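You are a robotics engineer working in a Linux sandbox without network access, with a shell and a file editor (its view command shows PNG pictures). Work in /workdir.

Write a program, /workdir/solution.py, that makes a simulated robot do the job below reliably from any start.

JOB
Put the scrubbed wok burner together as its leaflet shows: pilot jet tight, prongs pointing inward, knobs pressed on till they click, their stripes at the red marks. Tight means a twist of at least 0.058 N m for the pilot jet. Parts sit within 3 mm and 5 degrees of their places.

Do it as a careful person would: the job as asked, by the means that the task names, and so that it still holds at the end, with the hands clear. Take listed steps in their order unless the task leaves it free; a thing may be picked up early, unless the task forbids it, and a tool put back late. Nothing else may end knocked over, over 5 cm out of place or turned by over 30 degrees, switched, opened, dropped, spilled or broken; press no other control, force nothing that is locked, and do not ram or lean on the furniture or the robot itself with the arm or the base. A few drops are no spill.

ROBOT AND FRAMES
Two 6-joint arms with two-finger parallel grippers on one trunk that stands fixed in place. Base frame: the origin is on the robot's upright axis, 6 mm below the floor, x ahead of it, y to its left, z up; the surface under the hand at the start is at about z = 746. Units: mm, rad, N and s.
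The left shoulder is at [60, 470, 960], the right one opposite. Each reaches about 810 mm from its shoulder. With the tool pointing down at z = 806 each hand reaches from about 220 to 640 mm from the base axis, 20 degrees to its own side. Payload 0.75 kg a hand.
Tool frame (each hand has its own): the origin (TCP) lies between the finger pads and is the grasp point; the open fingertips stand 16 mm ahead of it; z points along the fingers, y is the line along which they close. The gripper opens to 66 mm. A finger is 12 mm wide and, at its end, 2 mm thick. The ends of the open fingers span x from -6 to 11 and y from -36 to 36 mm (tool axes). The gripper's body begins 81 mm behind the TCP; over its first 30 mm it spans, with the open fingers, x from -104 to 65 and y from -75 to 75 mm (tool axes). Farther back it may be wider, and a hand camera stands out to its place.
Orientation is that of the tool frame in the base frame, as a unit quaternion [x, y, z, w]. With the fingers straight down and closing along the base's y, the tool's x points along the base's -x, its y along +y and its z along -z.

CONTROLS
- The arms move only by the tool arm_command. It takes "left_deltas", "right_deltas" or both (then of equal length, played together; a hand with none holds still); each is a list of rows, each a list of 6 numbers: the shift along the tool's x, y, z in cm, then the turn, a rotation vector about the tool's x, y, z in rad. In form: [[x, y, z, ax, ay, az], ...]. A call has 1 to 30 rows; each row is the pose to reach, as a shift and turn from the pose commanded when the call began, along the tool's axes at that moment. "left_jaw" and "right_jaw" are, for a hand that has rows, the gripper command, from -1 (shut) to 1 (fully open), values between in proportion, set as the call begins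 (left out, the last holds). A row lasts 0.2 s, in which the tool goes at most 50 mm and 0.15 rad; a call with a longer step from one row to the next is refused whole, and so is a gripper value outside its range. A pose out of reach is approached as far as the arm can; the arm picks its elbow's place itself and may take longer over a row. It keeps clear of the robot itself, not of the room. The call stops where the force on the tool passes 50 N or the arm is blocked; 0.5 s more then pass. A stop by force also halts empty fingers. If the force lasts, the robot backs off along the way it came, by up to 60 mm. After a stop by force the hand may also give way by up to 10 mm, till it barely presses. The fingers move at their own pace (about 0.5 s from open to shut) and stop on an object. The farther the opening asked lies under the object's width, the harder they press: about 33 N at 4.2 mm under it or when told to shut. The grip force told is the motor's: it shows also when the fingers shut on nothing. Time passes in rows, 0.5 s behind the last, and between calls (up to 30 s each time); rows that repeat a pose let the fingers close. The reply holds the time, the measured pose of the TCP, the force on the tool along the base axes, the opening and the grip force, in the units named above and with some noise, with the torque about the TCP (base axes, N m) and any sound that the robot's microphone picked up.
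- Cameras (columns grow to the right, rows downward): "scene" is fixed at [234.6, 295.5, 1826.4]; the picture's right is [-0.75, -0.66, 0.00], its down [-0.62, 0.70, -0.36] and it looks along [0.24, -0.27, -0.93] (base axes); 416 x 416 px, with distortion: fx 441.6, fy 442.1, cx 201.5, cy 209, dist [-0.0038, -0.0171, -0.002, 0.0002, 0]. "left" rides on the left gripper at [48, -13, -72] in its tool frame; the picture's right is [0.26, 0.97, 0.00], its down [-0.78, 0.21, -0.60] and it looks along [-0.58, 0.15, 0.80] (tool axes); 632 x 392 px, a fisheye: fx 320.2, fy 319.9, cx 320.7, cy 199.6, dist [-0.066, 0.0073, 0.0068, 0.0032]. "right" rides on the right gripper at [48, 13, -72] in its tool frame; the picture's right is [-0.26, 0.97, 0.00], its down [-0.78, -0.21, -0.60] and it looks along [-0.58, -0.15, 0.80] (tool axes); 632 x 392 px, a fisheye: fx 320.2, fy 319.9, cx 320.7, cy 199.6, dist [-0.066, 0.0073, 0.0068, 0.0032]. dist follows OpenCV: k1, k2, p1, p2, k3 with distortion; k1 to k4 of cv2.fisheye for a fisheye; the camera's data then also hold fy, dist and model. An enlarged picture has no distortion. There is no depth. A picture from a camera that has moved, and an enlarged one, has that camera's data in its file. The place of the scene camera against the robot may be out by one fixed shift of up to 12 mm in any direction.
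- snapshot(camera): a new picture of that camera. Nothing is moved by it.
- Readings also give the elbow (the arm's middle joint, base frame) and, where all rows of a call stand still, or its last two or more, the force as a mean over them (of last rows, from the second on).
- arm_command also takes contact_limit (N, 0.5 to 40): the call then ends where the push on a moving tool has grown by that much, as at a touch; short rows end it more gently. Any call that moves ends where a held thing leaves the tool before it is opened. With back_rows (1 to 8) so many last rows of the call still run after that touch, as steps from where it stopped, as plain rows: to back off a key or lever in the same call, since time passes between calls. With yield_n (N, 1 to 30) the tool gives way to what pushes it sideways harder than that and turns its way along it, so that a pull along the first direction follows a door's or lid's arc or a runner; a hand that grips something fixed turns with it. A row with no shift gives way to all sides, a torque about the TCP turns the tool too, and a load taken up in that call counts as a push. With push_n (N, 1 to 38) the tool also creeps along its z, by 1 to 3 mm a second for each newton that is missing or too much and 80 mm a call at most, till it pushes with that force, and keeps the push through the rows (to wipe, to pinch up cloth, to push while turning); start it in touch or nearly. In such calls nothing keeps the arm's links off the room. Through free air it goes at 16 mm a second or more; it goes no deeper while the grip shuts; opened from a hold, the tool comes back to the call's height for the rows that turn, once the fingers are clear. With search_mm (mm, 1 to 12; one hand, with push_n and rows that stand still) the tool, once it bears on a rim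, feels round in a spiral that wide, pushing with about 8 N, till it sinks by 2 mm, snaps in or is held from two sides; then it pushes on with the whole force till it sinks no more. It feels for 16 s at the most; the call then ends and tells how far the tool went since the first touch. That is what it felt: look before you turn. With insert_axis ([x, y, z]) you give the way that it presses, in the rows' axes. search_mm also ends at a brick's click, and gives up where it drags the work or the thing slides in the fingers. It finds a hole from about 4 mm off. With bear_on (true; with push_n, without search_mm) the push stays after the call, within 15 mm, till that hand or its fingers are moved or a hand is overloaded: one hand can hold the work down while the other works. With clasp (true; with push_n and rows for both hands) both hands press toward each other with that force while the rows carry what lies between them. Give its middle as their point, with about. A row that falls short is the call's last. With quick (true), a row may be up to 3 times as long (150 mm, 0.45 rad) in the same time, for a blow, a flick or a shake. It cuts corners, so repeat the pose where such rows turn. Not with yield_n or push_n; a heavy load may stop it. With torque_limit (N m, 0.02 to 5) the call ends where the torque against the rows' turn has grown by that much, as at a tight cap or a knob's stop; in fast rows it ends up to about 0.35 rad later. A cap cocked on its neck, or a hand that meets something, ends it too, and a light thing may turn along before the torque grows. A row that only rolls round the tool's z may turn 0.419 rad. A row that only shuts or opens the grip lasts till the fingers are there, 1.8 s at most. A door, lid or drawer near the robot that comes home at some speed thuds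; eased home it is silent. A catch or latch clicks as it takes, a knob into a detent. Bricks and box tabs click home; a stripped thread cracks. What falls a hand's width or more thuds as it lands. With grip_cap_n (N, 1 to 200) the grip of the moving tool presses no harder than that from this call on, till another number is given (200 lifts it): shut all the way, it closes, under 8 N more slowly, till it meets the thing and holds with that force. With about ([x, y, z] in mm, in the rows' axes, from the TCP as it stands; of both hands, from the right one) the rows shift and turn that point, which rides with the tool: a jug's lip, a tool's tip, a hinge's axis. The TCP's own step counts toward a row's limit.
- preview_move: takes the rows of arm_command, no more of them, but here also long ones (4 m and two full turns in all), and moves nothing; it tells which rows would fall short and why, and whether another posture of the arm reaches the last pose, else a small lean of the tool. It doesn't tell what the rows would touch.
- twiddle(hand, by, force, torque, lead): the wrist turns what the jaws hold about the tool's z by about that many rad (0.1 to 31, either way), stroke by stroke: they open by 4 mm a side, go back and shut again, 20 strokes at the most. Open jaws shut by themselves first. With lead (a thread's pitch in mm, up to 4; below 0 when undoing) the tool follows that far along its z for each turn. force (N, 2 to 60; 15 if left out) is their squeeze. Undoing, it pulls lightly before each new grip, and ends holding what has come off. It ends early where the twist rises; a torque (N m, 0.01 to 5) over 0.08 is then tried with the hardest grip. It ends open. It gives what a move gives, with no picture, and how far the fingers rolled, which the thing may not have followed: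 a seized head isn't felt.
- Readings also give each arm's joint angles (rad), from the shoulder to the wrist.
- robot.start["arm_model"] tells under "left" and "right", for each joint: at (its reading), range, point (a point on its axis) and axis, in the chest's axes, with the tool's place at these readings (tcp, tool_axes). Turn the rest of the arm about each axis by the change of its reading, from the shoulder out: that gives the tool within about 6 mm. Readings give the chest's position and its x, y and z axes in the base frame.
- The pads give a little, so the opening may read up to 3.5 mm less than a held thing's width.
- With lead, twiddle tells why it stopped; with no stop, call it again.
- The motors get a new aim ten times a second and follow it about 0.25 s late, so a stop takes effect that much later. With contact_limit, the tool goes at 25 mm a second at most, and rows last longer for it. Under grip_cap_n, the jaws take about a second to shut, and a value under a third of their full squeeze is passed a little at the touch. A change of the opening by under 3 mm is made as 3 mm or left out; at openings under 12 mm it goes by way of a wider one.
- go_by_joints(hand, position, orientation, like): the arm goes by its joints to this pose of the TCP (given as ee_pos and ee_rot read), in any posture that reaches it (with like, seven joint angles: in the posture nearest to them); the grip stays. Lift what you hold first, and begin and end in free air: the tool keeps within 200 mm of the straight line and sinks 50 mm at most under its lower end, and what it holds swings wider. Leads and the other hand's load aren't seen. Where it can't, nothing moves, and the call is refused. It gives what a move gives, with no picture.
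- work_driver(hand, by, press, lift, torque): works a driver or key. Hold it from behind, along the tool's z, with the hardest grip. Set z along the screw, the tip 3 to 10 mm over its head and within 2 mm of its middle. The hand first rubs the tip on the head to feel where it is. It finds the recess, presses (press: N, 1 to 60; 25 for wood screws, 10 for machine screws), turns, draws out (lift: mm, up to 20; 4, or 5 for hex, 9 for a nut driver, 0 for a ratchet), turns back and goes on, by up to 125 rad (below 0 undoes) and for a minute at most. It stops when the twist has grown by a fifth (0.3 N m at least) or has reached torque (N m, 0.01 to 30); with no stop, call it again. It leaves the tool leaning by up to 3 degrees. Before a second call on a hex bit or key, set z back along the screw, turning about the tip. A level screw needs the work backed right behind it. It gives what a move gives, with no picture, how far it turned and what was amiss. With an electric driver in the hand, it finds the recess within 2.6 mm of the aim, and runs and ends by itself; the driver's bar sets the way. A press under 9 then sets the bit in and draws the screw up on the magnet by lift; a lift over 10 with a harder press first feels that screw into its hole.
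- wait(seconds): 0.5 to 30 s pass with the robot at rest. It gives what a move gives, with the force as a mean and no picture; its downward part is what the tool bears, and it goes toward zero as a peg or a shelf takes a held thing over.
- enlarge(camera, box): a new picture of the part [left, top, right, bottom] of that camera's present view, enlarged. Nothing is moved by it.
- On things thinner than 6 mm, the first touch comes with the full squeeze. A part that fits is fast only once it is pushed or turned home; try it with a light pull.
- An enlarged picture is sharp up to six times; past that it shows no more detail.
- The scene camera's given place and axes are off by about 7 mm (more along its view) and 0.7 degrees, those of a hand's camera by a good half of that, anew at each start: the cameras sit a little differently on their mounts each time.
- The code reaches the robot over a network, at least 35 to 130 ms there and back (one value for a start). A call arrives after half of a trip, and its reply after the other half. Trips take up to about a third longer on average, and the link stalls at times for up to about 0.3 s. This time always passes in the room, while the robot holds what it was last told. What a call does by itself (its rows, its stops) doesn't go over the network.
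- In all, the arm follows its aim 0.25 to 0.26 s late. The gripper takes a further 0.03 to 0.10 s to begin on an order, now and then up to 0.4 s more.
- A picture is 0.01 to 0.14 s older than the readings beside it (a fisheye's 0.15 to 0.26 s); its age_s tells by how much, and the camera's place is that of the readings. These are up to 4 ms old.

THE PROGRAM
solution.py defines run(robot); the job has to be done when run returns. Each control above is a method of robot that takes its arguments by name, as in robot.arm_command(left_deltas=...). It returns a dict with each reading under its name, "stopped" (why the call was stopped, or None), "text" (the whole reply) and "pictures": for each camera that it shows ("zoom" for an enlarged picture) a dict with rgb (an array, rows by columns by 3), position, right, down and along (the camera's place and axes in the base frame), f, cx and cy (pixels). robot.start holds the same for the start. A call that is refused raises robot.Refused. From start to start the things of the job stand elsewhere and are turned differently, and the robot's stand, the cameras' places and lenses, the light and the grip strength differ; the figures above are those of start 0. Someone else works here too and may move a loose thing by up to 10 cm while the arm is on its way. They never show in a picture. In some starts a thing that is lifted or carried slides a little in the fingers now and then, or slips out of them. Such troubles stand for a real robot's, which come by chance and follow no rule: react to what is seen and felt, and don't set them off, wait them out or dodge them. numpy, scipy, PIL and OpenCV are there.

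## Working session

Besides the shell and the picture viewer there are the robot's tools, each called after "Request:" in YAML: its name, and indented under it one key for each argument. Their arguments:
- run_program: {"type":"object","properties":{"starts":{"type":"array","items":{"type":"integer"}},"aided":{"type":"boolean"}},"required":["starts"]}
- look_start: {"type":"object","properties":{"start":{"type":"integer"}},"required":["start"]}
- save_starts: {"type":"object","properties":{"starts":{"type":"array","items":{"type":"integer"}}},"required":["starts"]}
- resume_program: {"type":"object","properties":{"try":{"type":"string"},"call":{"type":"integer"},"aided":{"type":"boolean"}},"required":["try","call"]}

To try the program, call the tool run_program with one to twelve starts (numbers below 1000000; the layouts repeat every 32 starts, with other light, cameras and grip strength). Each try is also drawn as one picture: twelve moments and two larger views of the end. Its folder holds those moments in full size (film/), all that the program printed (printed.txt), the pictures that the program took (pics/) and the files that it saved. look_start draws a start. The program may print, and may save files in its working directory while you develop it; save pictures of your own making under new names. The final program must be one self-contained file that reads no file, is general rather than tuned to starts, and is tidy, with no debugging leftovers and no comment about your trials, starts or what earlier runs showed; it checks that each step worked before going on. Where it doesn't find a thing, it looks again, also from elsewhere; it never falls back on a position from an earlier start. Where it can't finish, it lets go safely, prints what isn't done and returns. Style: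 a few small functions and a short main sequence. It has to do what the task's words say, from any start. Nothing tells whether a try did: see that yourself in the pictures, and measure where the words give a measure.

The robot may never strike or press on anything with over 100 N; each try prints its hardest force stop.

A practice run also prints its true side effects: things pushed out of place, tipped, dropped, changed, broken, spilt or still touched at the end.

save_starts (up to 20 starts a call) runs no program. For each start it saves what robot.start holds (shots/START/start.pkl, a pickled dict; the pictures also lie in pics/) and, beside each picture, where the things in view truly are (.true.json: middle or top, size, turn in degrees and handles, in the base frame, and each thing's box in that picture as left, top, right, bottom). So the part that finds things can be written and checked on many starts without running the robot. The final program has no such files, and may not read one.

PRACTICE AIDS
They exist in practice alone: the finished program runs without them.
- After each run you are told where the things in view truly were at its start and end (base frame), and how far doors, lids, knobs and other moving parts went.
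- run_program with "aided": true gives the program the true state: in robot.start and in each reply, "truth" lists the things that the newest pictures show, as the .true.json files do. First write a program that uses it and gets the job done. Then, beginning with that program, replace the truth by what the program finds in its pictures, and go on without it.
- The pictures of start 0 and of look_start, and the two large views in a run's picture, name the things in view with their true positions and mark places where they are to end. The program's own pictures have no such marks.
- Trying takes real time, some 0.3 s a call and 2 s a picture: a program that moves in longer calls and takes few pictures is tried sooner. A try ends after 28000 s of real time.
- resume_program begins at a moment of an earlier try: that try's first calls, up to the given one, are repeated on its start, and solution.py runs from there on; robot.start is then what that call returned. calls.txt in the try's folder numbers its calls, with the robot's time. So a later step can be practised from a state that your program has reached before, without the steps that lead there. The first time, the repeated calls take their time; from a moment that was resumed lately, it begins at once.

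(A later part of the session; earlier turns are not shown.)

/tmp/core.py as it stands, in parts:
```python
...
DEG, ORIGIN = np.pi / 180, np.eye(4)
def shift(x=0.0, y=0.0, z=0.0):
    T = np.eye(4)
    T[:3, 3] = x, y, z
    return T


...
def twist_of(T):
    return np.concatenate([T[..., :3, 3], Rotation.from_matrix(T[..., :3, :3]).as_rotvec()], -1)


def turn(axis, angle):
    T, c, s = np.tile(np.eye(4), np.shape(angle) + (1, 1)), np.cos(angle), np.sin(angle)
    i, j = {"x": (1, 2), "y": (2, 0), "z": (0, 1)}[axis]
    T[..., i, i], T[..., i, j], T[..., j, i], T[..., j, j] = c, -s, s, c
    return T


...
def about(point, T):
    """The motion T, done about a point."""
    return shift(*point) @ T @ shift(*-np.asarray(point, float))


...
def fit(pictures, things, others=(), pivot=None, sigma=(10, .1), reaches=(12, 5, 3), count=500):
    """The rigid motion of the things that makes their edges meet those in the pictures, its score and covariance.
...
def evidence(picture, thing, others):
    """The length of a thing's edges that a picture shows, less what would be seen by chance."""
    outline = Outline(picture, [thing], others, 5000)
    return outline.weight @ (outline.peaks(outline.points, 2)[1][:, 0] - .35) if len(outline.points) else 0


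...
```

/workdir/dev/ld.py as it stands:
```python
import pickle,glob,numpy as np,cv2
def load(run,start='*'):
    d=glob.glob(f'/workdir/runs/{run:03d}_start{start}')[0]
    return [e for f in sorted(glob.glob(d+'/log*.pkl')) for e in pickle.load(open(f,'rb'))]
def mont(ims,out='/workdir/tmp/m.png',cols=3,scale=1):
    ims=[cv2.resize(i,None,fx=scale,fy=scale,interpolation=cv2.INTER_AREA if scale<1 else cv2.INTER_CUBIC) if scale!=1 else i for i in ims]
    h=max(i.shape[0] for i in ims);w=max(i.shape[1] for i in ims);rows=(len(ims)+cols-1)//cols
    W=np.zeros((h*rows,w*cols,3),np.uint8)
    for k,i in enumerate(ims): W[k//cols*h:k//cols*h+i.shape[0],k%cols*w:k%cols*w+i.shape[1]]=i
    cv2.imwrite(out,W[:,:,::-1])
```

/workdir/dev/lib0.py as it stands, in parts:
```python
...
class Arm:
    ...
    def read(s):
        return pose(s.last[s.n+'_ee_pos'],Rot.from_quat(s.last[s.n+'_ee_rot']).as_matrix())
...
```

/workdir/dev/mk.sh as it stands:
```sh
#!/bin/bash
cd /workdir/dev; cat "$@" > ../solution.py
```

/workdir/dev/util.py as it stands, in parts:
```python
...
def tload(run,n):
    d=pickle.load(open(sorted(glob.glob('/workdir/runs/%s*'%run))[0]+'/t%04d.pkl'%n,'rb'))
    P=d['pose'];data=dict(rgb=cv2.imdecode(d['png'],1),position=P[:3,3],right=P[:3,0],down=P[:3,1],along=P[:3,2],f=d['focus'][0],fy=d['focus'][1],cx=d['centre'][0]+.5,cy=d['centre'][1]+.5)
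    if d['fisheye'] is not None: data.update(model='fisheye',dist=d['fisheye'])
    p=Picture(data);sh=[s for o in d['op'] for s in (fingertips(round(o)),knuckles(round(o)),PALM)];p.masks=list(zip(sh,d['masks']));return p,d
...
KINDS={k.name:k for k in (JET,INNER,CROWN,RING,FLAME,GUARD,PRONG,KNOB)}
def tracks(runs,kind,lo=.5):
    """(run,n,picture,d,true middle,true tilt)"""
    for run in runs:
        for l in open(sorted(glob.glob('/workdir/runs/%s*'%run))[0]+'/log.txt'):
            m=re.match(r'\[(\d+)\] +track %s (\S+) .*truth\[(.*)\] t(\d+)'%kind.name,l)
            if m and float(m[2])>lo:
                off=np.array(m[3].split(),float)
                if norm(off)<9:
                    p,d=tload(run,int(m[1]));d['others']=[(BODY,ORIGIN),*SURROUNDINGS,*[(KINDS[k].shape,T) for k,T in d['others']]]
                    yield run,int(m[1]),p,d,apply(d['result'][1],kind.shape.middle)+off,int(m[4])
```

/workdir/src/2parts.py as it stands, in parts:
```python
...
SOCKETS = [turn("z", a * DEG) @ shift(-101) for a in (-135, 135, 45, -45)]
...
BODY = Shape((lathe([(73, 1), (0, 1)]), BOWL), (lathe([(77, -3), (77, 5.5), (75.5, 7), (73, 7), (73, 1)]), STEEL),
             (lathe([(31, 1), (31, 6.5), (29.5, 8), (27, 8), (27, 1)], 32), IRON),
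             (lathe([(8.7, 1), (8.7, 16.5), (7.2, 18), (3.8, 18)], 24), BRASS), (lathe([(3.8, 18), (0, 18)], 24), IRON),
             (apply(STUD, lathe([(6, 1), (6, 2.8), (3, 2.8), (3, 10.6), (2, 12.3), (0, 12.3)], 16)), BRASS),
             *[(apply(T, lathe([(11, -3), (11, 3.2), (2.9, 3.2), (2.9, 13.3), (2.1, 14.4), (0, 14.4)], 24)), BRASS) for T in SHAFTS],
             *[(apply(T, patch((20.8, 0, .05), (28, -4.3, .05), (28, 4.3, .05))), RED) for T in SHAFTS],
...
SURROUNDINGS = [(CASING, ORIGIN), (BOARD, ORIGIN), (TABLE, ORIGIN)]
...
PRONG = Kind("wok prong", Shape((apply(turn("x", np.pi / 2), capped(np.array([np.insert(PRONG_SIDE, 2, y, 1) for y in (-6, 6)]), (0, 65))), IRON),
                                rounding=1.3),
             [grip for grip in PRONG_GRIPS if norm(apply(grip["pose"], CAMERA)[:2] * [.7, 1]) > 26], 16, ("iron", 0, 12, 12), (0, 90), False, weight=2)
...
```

```bash
cd /workdir; cat > dev/k2.py <<'EOF'
from util import *
import os
rows=[]
for d in sorted(glob.glob('/workdir/runs/03[5-8]*')):
    L=open(d+'/log.txt').read().split('\n')
    for a,b in zip(L,L[1:]):
        m=re.match(r'\[(\d+)\] +track wok prong (\S+) .*truth\[(.*)\] t(\d+)',a)
        if m and 'seated' in b and norm(np.array(m[3].split(),float))<9:
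            p,D=tload(os.path.basename(d),int(m[1])) if len(glob.glob(d+'*'))==1 or sorted(glob.glob(d+'*'))[0]==d else (None,None)
            T=D['result'][1];k=np.argmin([norm((T-S)[:3,3]) for S in SOCKETS]);S=SOCKETS[k]
            if norm((T-S)[:3,3])>9 or (inv(S)@T)[0,0]<0: continue
            ot=[(BODY,ORIGIN),*SURROUNDINGS,*[(KINDS[k].shape,T) for k,T in D['others']]];ev=[]
            for lean in (0,4.2):
                H=S@about([10,0,0],turn('y',lean*DEG))@shift(-.14*lean);M,sc,_=fit([p],[(PRONG.shape,H)],ot,sigma=(.5,.5,.01,1e-4,1e-4,.03),reaches=(7,4,3));ev.append(evidence(p,(PRONG.shape,M@H),ot))
            rows.append((int(m[4]),p.fisheye is None,'%s@%s s%d %s f%.1f r%.2f'%(os.path.basename(d)[2:].replace('_start',':'),m[1],k,m[2],twist_of(inv(S)@T)[4]/DEG,ev[1]/ev[0]),ev[1]/ev[0],twist_of(inv(S)@T)[4]/DEG))
for z in (False,True):
    R=[r for r in rows if r[1]==z];print('zoom' if z else 'fisheye',len(R))
    print(' leaning',[r[2] for r in R if r[0]>2]);U=[r for r in R if r[0]<=2];print(' upright by ratio',[r[2] for r in sorted(U,key=lambda r:-r[3])[:6]]);print(' by free',[r[2] for r in sorted(U,key=lambda r:-abs(r[4]))[:6]])
EOF
cd dev; OMP_NUM_THREADS=1 python3 k2.py
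```

```text
fisheye 76
 leaning ['5:0@759 s2 0.78 f5.9 r-2.53', '5:0@760 s2 0.78 f5.9 r-2.57', '7:20@540 s0 0.68 f4.2 r2.51', '7:20@541 s0 0.68 f4.3 r2.66', '8:10@757 s2 0.78 f3.9 r7.47', '8:10@793 s2 0.62 f6.0 r2.17', '8:24@851 s1 0.64 f6.7 r0.98', '8:24@899 s2 0.74 f3.3 r1.27', '8:24@929 s2 0.64 f3.0 r1.02', '8:31@803 s1 0.71 f4.6 r2.72', '8:31@804 s1 0.72 f4.7 r2.84', '8:31@926 s2 0.77 f6.5 r6.74', '8:31@927 s2 0.76 f6.6 r9.16', '8:4@693 s3 0.64 f2.9 r1.28', '8:5@567 s1 0.43 f0.1 r1.23', '8:7@824 s0 0.70 f4.6 r3.31', '8:7@941 s1 0.56 f-0.5 r0.89']
 upright by ratio ['5:0@712 s1 0.64 f0.0 r0.97', '6:2@731 s3 0.63 f-0.6 r0.83', '7:29@643 s0 0.64 f0.7 r0.81', '8:10@623 s0 0.74 f0.7 r0.81', '5:13@764 s3 0.67 f-0.5 r0.76', '8:7@851 s0 0.73 f0.5 r0.71']
 by free ['8:24@981 s3 0.61 f1.4 r0.70', '5:13@474 s0 0.72 f1.2 r0.48', '8:7@1118 s3 0.68 f-1.1 r0.63', '5:0@817 s3 0.68 f-1.0 r0.47', '8:5@517 s0 0.65 f0.9 r0.71', '7:8@736 s0 0.72 f-0.8 r0.44']
zoom 5
 leaning ['8:10@760 s2 0.83 f4.3 r4.12', '8:10@798 s2 0.77 f6.4 r36.60', '8:24@902 s2 0.79 f3.3 r1.75', '8:7@827 s0 0.70 f4.2 r7.63', '8:7@942 s1 0.66 f5.5 r-4.12']
 upright by ratio []
 by free []
```

```bash
cd /workdir && wc -l src/*.py && cat src/mk.sh && cat src/full.py
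```

```text
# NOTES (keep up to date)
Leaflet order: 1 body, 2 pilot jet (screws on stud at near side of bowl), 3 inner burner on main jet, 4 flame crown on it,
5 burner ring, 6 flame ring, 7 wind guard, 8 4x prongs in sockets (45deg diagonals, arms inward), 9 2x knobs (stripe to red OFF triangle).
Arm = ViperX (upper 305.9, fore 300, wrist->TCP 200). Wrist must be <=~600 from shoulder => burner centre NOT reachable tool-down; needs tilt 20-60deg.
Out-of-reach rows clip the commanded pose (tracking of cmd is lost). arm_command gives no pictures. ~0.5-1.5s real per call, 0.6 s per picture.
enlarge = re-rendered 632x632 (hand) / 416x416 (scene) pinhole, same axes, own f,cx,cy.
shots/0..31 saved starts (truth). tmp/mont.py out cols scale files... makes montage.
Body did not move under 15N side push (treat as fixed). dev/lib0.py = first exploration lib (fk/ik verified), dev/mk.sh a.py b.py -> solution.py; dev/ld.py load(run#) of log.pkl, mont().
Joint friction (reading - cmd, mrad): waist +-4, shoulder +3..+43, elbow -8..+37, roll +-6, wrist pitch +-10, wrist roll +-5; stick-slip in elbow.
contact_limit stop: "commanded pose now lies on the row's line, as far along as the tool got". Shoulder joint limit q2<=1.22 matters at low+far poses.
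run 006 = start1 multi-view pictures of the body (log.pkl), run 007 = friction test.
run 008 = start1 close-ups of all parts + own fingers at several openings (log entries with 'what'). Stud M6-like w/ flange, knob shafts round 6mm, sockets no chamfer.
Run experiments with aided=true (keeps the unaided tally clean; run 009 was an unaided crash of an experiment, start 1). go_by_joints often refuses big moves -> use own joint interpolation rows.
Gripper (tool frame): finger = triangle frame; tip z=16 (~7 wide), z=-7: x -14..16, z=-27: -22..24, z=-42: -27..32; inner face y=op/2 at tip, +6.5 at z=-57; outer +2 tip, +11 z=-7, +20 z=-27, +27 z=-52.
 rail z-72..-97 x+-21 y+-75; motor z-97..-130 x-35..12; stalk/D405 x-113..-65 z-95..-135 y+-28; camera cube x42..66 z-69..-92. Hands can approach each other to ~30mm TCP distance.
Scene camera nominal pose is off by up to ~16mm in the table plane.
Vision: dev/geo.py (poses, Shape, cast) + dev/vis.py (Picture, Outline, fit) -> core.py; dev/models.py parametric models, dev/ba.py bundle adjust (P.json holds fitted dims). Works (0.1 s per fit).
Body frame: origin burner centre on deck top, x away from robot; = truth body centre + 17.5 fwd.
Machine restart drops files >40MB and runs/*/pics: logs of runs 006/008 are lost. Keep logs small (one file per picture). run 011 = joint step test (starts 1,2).
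  160 src/1geo.py
  104 src/2parts.py
  138 src/3vis.py
   49 src/4kin.py
  233 src/5arm.py
  113 src/6see.py
  180 src/7plan.py
  213 src/8bench.py
  304 src/9act.py
  108 src/dbg.py
    5 src/full.py
   23 src/x1.py
   11 src/x10.py
    4 src/x11.py
   27 src/x12.py
    4 src/x2.py
   32 src/x3.py
   11 src/x4.py
    9 src/x5.py
   22 src/x6.py
   10 src/x7.py
   26 src/x8.py
    6 src/x9.py
 1792 total
#!/bin/bash
cd /workdir/src
cat 1geo.py 2parts.py 3vis.py 4kin.py 5arm.py 6see.py 7plan.py 8bench.py $(ls 9*.py 2>/dev/null) > /tmp/core.py
cat /tmp/core.py "$@" > ../solution.py
def main(robot):
    b=Bench(robot);prepare(b);keep(b)
    for kind,seat in STEPS:
        say('STEP',kind.name);install(b,kind,seat);keep(b)
    for a in b.arms: b.park(a)
```

```bash
cd /workdir && cat src/8bench.py src/9act.py
```

```text
# ---------------------------------------------------------------- the workplace

SLIDING = blur((8, 8, .01), (1e-5, 1e-5, .06))


class Part:
    def __init__(self, kind, pose=None):
        self.kind, self.pose, self.spread = kind, pose, blur(1, .02)
        self.seat, self.fast = None, kind not in (JET, KNOB)

    def middle(self):
        return apply(self.pose, self.kind.shape.middle)


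def viewpoint(arm, point, swing, tilt, roll, distance):
    """A tool pose from which the camera sees a point between the fingertips, or the nearest that the arm reaches."""
    away = -unit(arm.inward(shift(*point)))
    R = turn("z", np.arctan2(away[1], away[0]) + swing * DEG) @ turn("y", np.pi - tilt * DEG) @ turn("z", roll * DEG)
    T = shift(*point) @ R @ shift(*-arm.mount[:3, 3] - distance * unit(arm.PAD - arm.mount[:3, 3]))
    while arm.solve(T)[2] < .55 and arm.inward(T) @ away < -300:
        T = shift(*-10 * away) @ T
    return T


class Bench:
    """The robot's arms and cameras, and what is known of the parts."""
    LOOKOUTS = np.array([(-60, -280, -40), (-200, -40, -40), (-30, 260, -40), (40, 0, -20)])

    def __init__(self, robot):
        self.arms = []
        self.arms += [Arm(robot, name, self.arms) for name in ("left", "right")]
        self.scene, self.stand, self.board = Camera(robot, "scene", self.arms), ORIGIN, ORIGIN
        self.parts = [Part(PRONG, T) for T in HOLDERS] + [Part(kind) for kind in (GUARD, FLAME, RING, KNOB, KNOB, CROWN, INNER, JET)]

    def things(self, *without):
        return [(p.kind.shape, p.pose) for p in self.parts if p not in without and p.pose is not None]

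    def terrain(self, *without):
        return Terrain(self.things(*without), self.stand, self.board)

    def backdrop(self, *without):
        return [(BODY, ORIGIN), (CASING, ORIGIN), (BOARD, self.board), (TABLE, self.board), *self.things(*without)]

    def find_burner(self):
        self.scene.mount = shift(-580, -10, -800) @ self.scene.lens.given
        picture = self.scene.zoom(np.zeros(3), 420)
        lock_roughly(picture, range(-16, 17, 4), 110)
        self.scene.mount = picture.pose
        pictures = [self.scene.zoom(DECK, 160), *[self.scene.zoom(p, 240) for p in self.LOOKOUTS[[0, 2]]]]
        if lock(pictures, [(BODY, ORIGIN), (BOARD, ORIGIN)], SURROUNDINGS[::2], (10, .03), (8, 5, 3)) < .3:
            raise Mishap("the burner is not to be seen")
        self.scene.mount = pictures[0].pose
        leaning = self.scene.mount @ inv(self.scene.lens.given)
        self.stand = turn("z", twist_of(leaning)[5]) @ shift(*-inv(leaning)[:3, 3])
        self.restand(ORIGIN)

    def find(self, part, camera, views, least=.5):
        """Searches some pictures of a camera for a part; tells whether it was found."""
        kind, terrain, part.pose, best = part.kind, self.terrain(part), None, 0
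        for rank, ray in enumerate(spots(views, kind, self.things(part))[:6]):
            T = terrain.landing(kind.shape, turn("y", kind.tilts[0] * DEG), camera.eye()[:3, 3], ray)
            picture = camera.zoom(apply(T, kind.shape.middle), 2.5 * kind.shape.radius)
            score, T, length = search(picture, kind, ray, terrain, self.backdrop(part))
            if score > least and length * .85 ** rank > best:
                part.pose, part.spread, best = T, blur((4, 4, 2), .1), length * .85 ** rank
                if score > .62:
                    break
        return part.pose is not None

    def survey(self, thorough):
        """Finds every part whose place is not known: with the scene camera, and else with the hands' cameras."""
        for arm in self.arms:
            self.park(arm, 1.2)
        self.keep_up(self.scene.zoom(DECK, 220), self.backdrop())
        views = [self.scene.zoom(point, 300) for point in self.LOOKOUTS]
        self.follow_board(views)
        lost = [part for part in self.parts if part.pose is None and not self.find(part, self.scene, views)]
        for point, arm in zip(self.LOOKOUTS, [self.arms[k] for k in (1, 1, 0, 0)]):
            if lost and thorough:
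                self.travel(arm, viewpoint(arm, point, 0, 0, 0, 350))
                views = [arm.snapshot()]
                lost = [part for part in lost if not self.find(part, arm, views)]
                self.park(arm)

    def calibrate(self, arm):
        """Finds how an arm's camera sits, by its fingers, and how its joints' readings err, by views of the burner."""
        views = []
        for swing, tilt, roll in ((0, 15, 0), (40, 10, 0), (-30, 20, 60), (-25, 35, 110), (0, 25, -70)):
            q = arm.solve(viewpoint(arm, DECK, swing * arm.side, tilt, roll * arm.side, 270))
            arm.follow(np.clip(q, LOWEST, HIGHEST), pace=45, rest=2)
            views.append((arm.angles, arm.snapshot(), arm.zoom(DECK, 160)))
        pictures = [picture for view in views for picture in view[1:]]
        for picture in pictures:
            picture.pose, picture.masks = arm.mount, [(knuckles(66), inv(arm.mount))]
        M, score, _ = fit(pictures, [(fingertips(66), ORIGIN)], (), arm.mount[:3, 3], (4, .005), (40, 30, 20, 10, 5, 3))
        arm.mount = arm.bracket = inv(M) @ arm.mount
        for angles, whole, close in views:
            whole.pose = arm.pose(angles) @ arm.mount
            whole.masks = close.masks = [(shape, inv(arm.mount)) for shape, _ in arm.shapes()]
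            lock_roughly(whole, (0,) if len(arm.sightings) > 2 else range(-8, 9, 4), 16 if len(arm.sightings) > 2 else 70)
            close.pose = whole.pose
            if lock([whole, close], [(BODY, ORIGIN)], self.backdrop()[1:], (5, .02), (5, 3)) > .5:
                arm.calibrate(angles, whole.pose, DECK, blur(.2, .002))
        if score < .4 or len(arm.sightings) < 3:
            raise Mishap(f"the {arm.name} arm cannot be calibrated")

    def view(self, arm, part):
        """A picture of a part and the spread of the picture's pose, which is corrected by the burner where that shows."""
        picture, middle, doubt = arm.look(part.middle()), part.middle(), blur(.7, .004)
        if norm(middle[:2]) < 160 and middle[2] > 0:
            masks, picture.masks = picture.masks, [*picture.masks, (part.kind.shape, inv(picture.pose) @ part.pose)]
            self.keep_up(picture, things := self.backdrop(part))
            M, score, cov = fit([picture], things[:2], things[2:], middle, blur((1.5, 1.5, 1), .005), (6, 4, 3))
            picture.masks = masks
            if score > .45:
                picture.pose, doubt = inv(M) @ picture.pose, cov
        return picture, doubt

    def keep_up(self, picture, things, least=2.3):
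        """Follows the burner where a picture shows that it has slid on its board."""
        for reaches in ((20, 12, 8, 5), (50, 35, 24, 16, 10, 5)):
            M, score, _ = fit([picture], things[:2], things[2:], np.zeros(3), SLIDING, reaches, 300)
            if score > .5:
                if norm(twist_of(M) * [1, 1, 0, 0, 0, 100]) > least:
                    picture.pose = inv(M) @ picture.pose
                    self.restand(inv(M))
                return

    def follow_board(self, views):
        """Follows the board, with the parts on it, where some pictures show that it has slid on the table."""
        M, score, _ = fit(views, [(BOARD, self.board)], [t for t in self.backdrop() if t[0] is not BOARD], np.zeros(3), SLIDING, (24, 16, 10, 5, 3))
        if score > .4 and norm(twist_of(M) * [1, 1, 0, 0, 0, 300]) > 4:
            self.board = M @ self.board
            for part in self.parts:
                if part.pose is not None and BOARD_TOP < part.middle()[2] < 0:
                    part.pose, part.spread = M @ part.pose, part.spread + blur((3, 3, .1), .01)

    def restand(self, M):
        """Moves the robot, and all else that is not on the burner, against the burner."""
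        self.stand, self.board, self.scene.mount = M @ self.stand, M @ self.board, M @ self.scene.mount
        for arm in self.arms:
            arm.base = self.stand @ arm.shoulder
        for part in self.parts:
            if part.pose is not None and (part.middle()[2] < 0 or any(arm.held is part for arm in self.arms)):
                part.pose = M @ part.pose

    def observe(self, arm, part, seat=None):
        """Updates a part's pose from a picture of an arm's camera; returns the score, NaN where the part is hidden.

        A part near the given seat is taken to be in it where that explains the picture about as well."""
        (picture, doubt), shape, others = self.view(arm, part), part.kind.shape, self.backdrop(part)
        score, T, spread = track(picture, shape, part.pose, part.spread, others, doubt + blur(.15, .004))
        if seat is not None and norm((T - seat)[:3, 3]) < 15:
            M, close, _ = fit([picture], [(shape, seat)], others, sigma=(.5, .5, .01, 1e-4, 1e-4, .03), reaches=(7, 4, 3))
            if close > .45 and evidence(picture, (shape, M @ seat), others) > .82 * evidence(picture, (shape, T), others):
                score, T = max(score, close), M @ seat
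        if score > .35:
            part.pose, part.spread = T, spread
        return score

    def facets(self, arm, part):
        """How the six edges of the pilot jet stand, as a complex number whose angle goes round once in a sixth of a turn."""
        picture, _ = self.view(arm, part)
        T = fit([picture], [(JET.shape, part.pose)], self.backdrop(part), sigma=(.7, .7, 1.5, .01, .01, .01), reaches=(6, 4, 3))[0] @ part.pose
        x, y, _ = apply(inv(T), picture.pose[:3, 3])
        a = np.arctan2(y, x) + np.arange(-46, 47, 2) * DEG
        shade = picture.at(picture.project(apply(T, [np.c_[7.6 * np.cos(a), 7.6 * np.sin(a), 0 * a + z] for z in range(14, 28)])))
        return np.gradient(shade[..., 0].mean(0)) ** 2 @ np.exp(6j * a)

    def travel(self, arm, goal, opening=None):
        """Swings an arm to a pose, just high enough to pass over everything."""
        points, terrain, other = hand_cloud(66), self.terrain(arm.held), self.other(arm)
        if arm.held:
            points = np.r_[hand_cloud(arm.opening), apply(inv(arm.pose()) @ arm.held.pose, arm.held.kind.shape.cloud(8))]
        ends, heights = np.array([arm.angles, np.clip(arm.solve(goal), LOWEST - .06, HIGHEST + .02)]), np.maximum(terrain.wide, -10)
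        for level in range(10, 300, 10):
            a, b = [arm.raised(q, level - z) for q, z in zip(ends, terrain.gap(arm.pose(ends), points, 0 * heights))]
            if terrain.gap(arm.pose(np.linspace(a, b, 40)), points, heights).min() > 18:
                break
        if cdist(np.concatenate([arm.bulk(q) for q in (*np.linspace(a, b, 12)[1:], ends[1])]), other.bulk(other.angles)).min() < 50 and not other.held:
            self.park(other)
        arm.follow(a, b, pace=26 if arm.held else 45, rest=0)
        arm.follow(ends[1], pace=22, opening=opening)

    def other(self, arm):
        return self.arms[arm is self.arms[0]]

    def park(self, arm, swing=.1):
        q = np.array([arm.side * swing, -.35, 2.05, 0, 1.44, 0])
        if abs(arm.angles - q).max() > .1:
            self.travel(arm, arm.pose(q), opening=66)

    def watch(self, arm, part):
        """Takes an arm's camera to where it sees a part well, across the line of most doubt; tells whether there is such a place."""
        other, terrain, point, views = self.other(arm), self.terrain(), part.middle(), []
        doubt, here = part.spread[:3, :3] / np.trace(part.spread[:3, :3]), arm.pose()
        rival = np.concatenate([other.bulk(other.angles) - [0, 0, z] for z in (0, 40)])
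        poses = [viewpoint(arm, point, swing, tilt, 0, distance + part.kind.shape.radius / 2)
                 for swing, tilt, distance in product((-50, -25, 0, 25, 50), (0, 15, 30), (200, 260, 330))]
        for T in [here, *poses]:
            q, eye = arm.solve(T), T @ arm.mount
            if terrain.gap(T, hand_cloud(66), terrain.wide) > 20 and (not other.held or cdist(rival, arm.bulk(q)).min() > 65):
                arm.lens.pose = eye
                arm.lens.masks = [(s, inv(eye) @ P) for s, P in other.shapes()] + [(s, inv(arm.mount)) for s, _ in arm.shapes()]
                ray, far = unit(point - eye[:3, 3]), norm(point - eye[:3, 3])
                shown = Outline(arm.lens, [(part.kind.shape, part.pose)], self.backdrop(part)).weight.sum() * far
                views.append((strain(q) / 3 + max(far, 200) / 250 + 2 * ray @ doubt @ ray - 3 * np.log(shown + 1) - .4 * (T is here), T))
        best = min(views, key=lambda view: view[0], default=(0, here))[1]
        if best is not here:
            self.travel(arm, best, opening=66)
        return bool(views)


# ---------------------------------------------------------------- handling a part

def hover(bench, tool, opening, move=None):
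    """The pose over a tool pose at which the hand, and what it carries in a move, is above the things around."""
    points = hand_cloud(opening)
    if move:
        points = np.r_[points, apply(inv(move.hold), move.part.kind.shape.cloud(5))]
    return shift(z=bench.terrain(move and move.part).headroom(tool, points, 12)) @ tool


def misfit(part, seat):
    """How far a part is beside and above a seat (mm), and how much it is tilted and turned (degrees)."""
    T, off = inv(seat) @ part.pose, (part.pose - seat)[:3, 3]
    return np.array([norm(off[:2]), off[2], np.arccos(min(T[2, 2], 1)) / DEG, 0 if part.kind.round else abs(np.arctan2(T[1, 0], T[0, 0])) / DEG])


def gauge(bench, move, slide, helped=False):
    """Measures how a part sits in the hand, where it may have slid by so many mm; the other hand's camera helps if need be."""
    arm, part = move.arm, move.part
    if arm.opening < .5:
        raise Mishap(f"the {part.kind.name} has slipped out")
    for slide in (slide, 6):
        part.pose, lever = arm.pose() @ inv(move.hold), np.eye(6)
        lever[:3, 3:] = np.cross(part.middle() - apply(arm.pose(), arm.PAD), np.eye(3))
        part.spread = lever @ blur(slide, slide / 25) @ lever.T
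        if (score := bench.observe(arm, part)) > .5:
            break
    if (helped or not score > .45) and bench.watch(move.other, part):
        score = np.fmax(score, bench.observe(move.other, part))
    if not score > .35:
        raise Mishap(f"the {part.kind.name} has slipped")
    move.hold = inv(part.pose) @ arm.pose()


def runway(bench, move):
    """A step of 20 mm along the freest way by which a gripped part can be drawn inward until the shoulder can lift it."""
    arm, part, terrain = move.arm, move.part, bench.terrain(move.part)

    def bumps(step):
        way = np.array([shift(*k * step) for k in range(15)])
        way = way[:1 + overloaded(arm.solve(way @ arm.pose()), part.kind.weight, 10.3).sum()]
        return (terrain.gap(way @ part.pose, part.kind.shape.cloud(8), terrain.near) < -6).sum()
    return min((apply(turn("z", a * DEG), [*20 * unit(arm.inward(arm.pose())), 0]) for a in (0, 12, -12, 24, -24, 36, -36, 48, -48)), key=bumps)


def lift(bench, move):
    """Raises a part over its neighbours; as long as the shoulder is too weak for that, the part is drawn inward."""
    arm, part, start, height = move.arm, move.part, move.arm.pose(), 0
    arm.held = part
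    if part.kind.weight < 3 or part.middle()[2] > 0 or not overloaded(arm.angles, arm.load, 8.5):
        return arm.reach(hover(bench, shift(z=15) @ start, arm.opening, move))
    step = shift(*runway(bench, move))
    for _ in range(16):
        arm.heave(shift(z=height) @ start)
        before, height = height, (arm.pose() - start)[2, 3]
        if height > 22:
            break
        if height < before + 4:
            start = step @ start


def grasp(bench, arm, tool, grip):
    """Lowers the open hand to a pose and shuts it."""
    arm.reach(hover(bench, tool, grip["opening"]), grip["opening"])
    arm.alight(tool)
    if (arm.pose() - tool)[2, 3] > 6:
        raise Mishap("the fingers met something")
    arm.jaws(0)
    if abs(arm.opening - grip["width"]) > 8 or arm.opening < .5:
        raise Mishap("the grip missed")


def pick(bench, move):
    """Grips a part, after a last look from close by."""
    arm, part = move.arm, move.part
    bench.travel(arm, hover(bench, part.pose @ move.hold, 66), opening=66)
    part.spread = part.spread + blur(1, .02)
    if bench.observe(arm, part) < .4:
        part.pose = None
        raise Mishap(f"the {part.kind.name} is no longer there")
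    grasp(bench, arm, part.pose @ move.hold, move.grip)
    move.hold = inv(part.pose) @ arm.pose()


def entered(part, seat):
    return (misfit(part, seat) < [4 + part.kind.drop / 2, part.kind.drop + part.kind.depth / 2, 20, 20]).all()


def insert(bench, move, offset, helped):
    """Lines a held part up over its goal and lowers it; tells whether it went in."""
    arm, part, kind = move.arm, move.part, move.part.kind
    if misfit(part, move.goal)[1] < kind.depth + 6 + kind.drop:
        arm.reach(move.over(kind.depth + 18 + kind.drop))
    gauge(bench, move, 1.2, helped)
    if misfit(part, move.goal)[2:].max() > 1.5:
        arm.reach(move.over(misfit(part, move.goal)[1]))
    arm.tare()
    arm.lower(move.over(kind.drop or kind.depth + 2.5, *offset), move.foot())
    if not kind.drop and arm.feel(move.goal[2, 3] + kind.depth - 5, move.foot(), 4):
        arm.lower(move.over(-3), move.foot(), within=None, push=2.5)
    arm.ease()
    gauge(bench, move, 1.2, helped)
    return entered(part, move.goal)


def carry(bench, move):
    """Takes a gripped part to its goal."""
    arm, part, kind = move.arm, move.part, move.part.kind
    lift(bench, move)
    gauge(bench, move, 2)
    if move.last and kind.round:
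        move.adapt(bench)
    bench.travel(arm, shift(z=20) @ hover(bench, move.over(0), arm.opening, move))
    gauge(bench, move, 1.5)
    arm.reach(hover(bench, move.over(0), arm.opening, move))
    arm.clicks = 0
    if move.last or kind is PRONG:
        offsets = np.array([(.8, 0), (.8, 0), (.2, 0), (2, 0), (.8, 1.5), (.8, -1.5), (-1, 0)]) + [.8 * (kind is PRONG), 0]
        if not any(insert(bench, move, offset, k > 1 or move.grip["width"] > 50) for k, offset in enumerate(offsets)):
            raise Mishap(f"the {kind.name} does not go in")
    else:
        arm.alight(move.over(-10), within=None, push=2.5)


def settle(move):
    """Sets a gripped part straight in its seat; a knob is then pressed, harder and harder, until it clicks."""
    arm, part = move.arm, move.part
    _, above, *skew = misfit(part, move.goal)
    if max(skew) > 2 and not (part.kind.round and arm.held):
        arm.nudge(arm.solve(move.over(above)), rest=1)
        arm.alight(move.over(part.kind.drop - 2), point=move.foot(), within=None, push=2.5)
    if part.kind is KNOB and not part.fast:
        for force in range(6, 39, 4):
            if not arm.clicks:
                arm.press(move.foot(), force)
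        part.fast = arm.clicks > 0
        arm.ease()


def let_go(bench, arm):
    """Opens the fingers a little and raises them clear; the arm slackens first, unless a ring is to drop over its collar."""
    dropping, arm.held = arm.held and arm.held.kind.drop, None
    if not dropping:
        arm.follow(arm.angles, rest=0)
    arm.jaws(arm.opening + (6 if dropping else 10))
    arm.reach(hover(bench, arm.pose(), arm.opening))


def perform(bench, move):
    """Makes a move. A part that is nearly there is only set straight, and one that can hardly be held is only drawn nearer."""
    arm, part = move.arm, move.part
    pick(bench, move)
    if entered(part, move.goal):
        arm.tare()
    elif move.grip["penalty"] > 10 and part.middle()[2] < 0:
        move.rest, move.last = shift(*arm.drag(3 * runway(bench, move))) @ part.pose, False
    else:
        carry(bench, move)
    if move.last or part.kind is PRONG:
        settle(move)
    part.pose, part.spread = move.rest, blur(1.5, .04)
    let_go(bench, arm)


def tighten(bench, part, seat):
    """Screws the pilot jet down with a light grip until it stops, and then with the hardest until that has twice slipped on it."""
    arm, tools = strokes(bench, part, seat)
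    bench.travel(arm, hover(bench, tools[0], 30), opening=30)
    arm.alight(tools[0])
    part.pose, stalls = seat, 0
    before = bench.facets(arm, part)
    for _ in range(30):
        path = arm.solve(tools)
        arm.follow(path[0], rest=0)
        arm.jaws(0, 200 if stalls else 10)
        if abs(arm.opening - 13) > 5:
            break
        arm.follow(*path[1:], pace=45)
        arm.jaws(30)
        arm.follow(*path[-2::-1], pace=45)
        now = bench.facets(arm, part)
        before, stalls = now, stalls + 1 if abs(np.angle(now / before)) < .5 else 0
        if stalls == 3:
            break
    part.fast = stalls == 3
    arm.jaws(30)
    arm.reach(hover(bench, arm.pose(), 30))


def draw_near(bench):
    """Slides the burner a little on its board, by a near socket, where a far socket is at the very end of the arms' reach."""
    for arm, socket, pull in zip(bench.arms, SOCKETS[:1:-1], pulls(bench)):
        if pull.any():
            grip = SOCKET.grips[options([arm], SOCKET, socket, bench.terrain())[0].argmin()]
            bench.travel(arm, hover(bench, socket @ grip["pose"], 66), opening=66)
            grasp(bench, arm, socket @ grip["pose"], grip)
            bench.restand(shift(*-arm.drag(pull)))
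            let_go(bench, arm)
            bench.travel(arm, viewpoint(arm, DECK, 0, 15, 0, 270), opening=66)
            bench.keep_up(arm.snapshot(), bench.backdrop(), 0)


# ---------------------------------------------------------------- the job

STEPS = [(JET, STUD @ shift(z=4.5)), (INNER, ORIGIN), (CROWN, shift(z=32.8)), (RING, ORIGIN), (FLAME, shift(z=26)), (GUARD, ORIGIN),
         *[(PRONG, T) for T in SOCKETS], *[(KNOB, T @ shift(z=3.8)) for T in SHAFTS]]


def seated(part, seat):
    return (misfit(part, seat) < [2.8, 3, 3.2, 4]).all()


def inspect(bench, part, seat):
    """Takes a close look with the nearer hand at where a part is thought to be, and around there; tells whether it is found."""
    arm = min(bench.arms, key=lambda arm: norm(arm.inward(part.pose)))
    for _ in range(2):
        part.spread = part.spread + blur((2, 2, .5), .01)
        if bench.watch(arm, part) and bench.observe(arm, part, seat) > .45:
            return True
        if not bench.find(part, arm, [arm.snapshot()], .58):
            break
    part.pose = None
    return False


def locate(bench, part, seat):
    """Makes sure where a part is: where it was last seen, else anywhere on the table, else about its seat."""
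    for stage in range(5):
        if stage % 2:
            bench.survey(thorough=stage > 1)
        elif stage:
            part.pose, part.spread = seat, blur(5, .12)
        if part.pose is not None and inspect(bench, part, seat):
            return
    raise Mishap(f"the {part.kind.name} is not to be found")


def deliver(bench, part, seat):
    """Moves a part one stage toward its seat; tells whether it is then seen to be in it."""
    locate(bench, part, seat)
    if seated(part, seat) and (part.fast or part.kind is JET):
        return True
    move = plan(bench, part, seat) or make_way(bench, part)
    if not move:
        raise Mishap(f"the {part.kind.name} is out of reach")
    perform(bench, move)
    return bench.observe(move.arm, move.part, move.rest) > .45 and seated(part, seat)


def set_aside(bench, arm):
    """Sets down what a hand holds: where it is, or from over the burner on the nearest free patch of the table."""
    part = arm.held
    if norm(part.middle()[:2]) < 150 + part.kind.shape.radius and part.middle()[2] > 0:
        arm.follow(arm.raised(arm.angles, 50), pace=10)
        place = min(free_places(part.kind.shape.radius, bench.terrain(part)), key=lambda T: norm(T[:3, 3] - part.middle()), default=shift(-270))
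        bench.travel(arm, shift(*place[:3, 3] - part.middle() + [0, 0, 80]) @ arm.pose())
    arm.alight(shift(z=TABLE_TOP - part.middle()[2]) @ arm.pose(), within=10, push=2.5)
    part.spread = blur(4, .15)


def recover(bench):
    """Empties both hands and raises them clear."""
    for arm in bench.arms:
        with suppress(Mishap):
            if arm.held and arm.opening > 1.5:
                set_aside(bench, arm)
        with suppress(Mishap):
            let_go(bench, arm)


def install(bench, kind, seat):
    """Puts a part in its seat, starting over after a mishap."""
    loose = [part for part in bench.parts if part.kind is kind and part.seat is None]
    easiest = cheapest(plan(bench, part, seat) for part in loose if part.pose is not None and len(loose) > 1)
    part = easiest.part if easiest else loose[0]
    for _ in range(14):
        try:
            draw_near(bench)
            if deliver(bench, part, seat):
                if kind is JET:
                    tighten(bench, part, seat)
                if part.fast:
                    part.seat = seat
                    return
        except Mishap:
            if sum(arm.stops for arm in bench.arms) > 3:
                raise
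            recover(bench)
    raise Mishap(f"the {kind.name} cannot be put in")


def prepare(bench):
    for arm in bench.arms:
        arm.jump(np.array([-.6 * arm.side, 0, 1.75, 0, 1.39, 0]))
        arm.follow(np.array([1.2 * arm.side, -.35, 2.05, 0, 1.44, 0]), pace=45, opening=66)
    bench.find_burner()
    bench.survey(thorough=False)
    for arm in bench.arms:
        bench.calibrate(arm)
        bench.park(arm)
    if any(part.pose is None for part in bench.parts):
        bench.survey(thorough=True)
```

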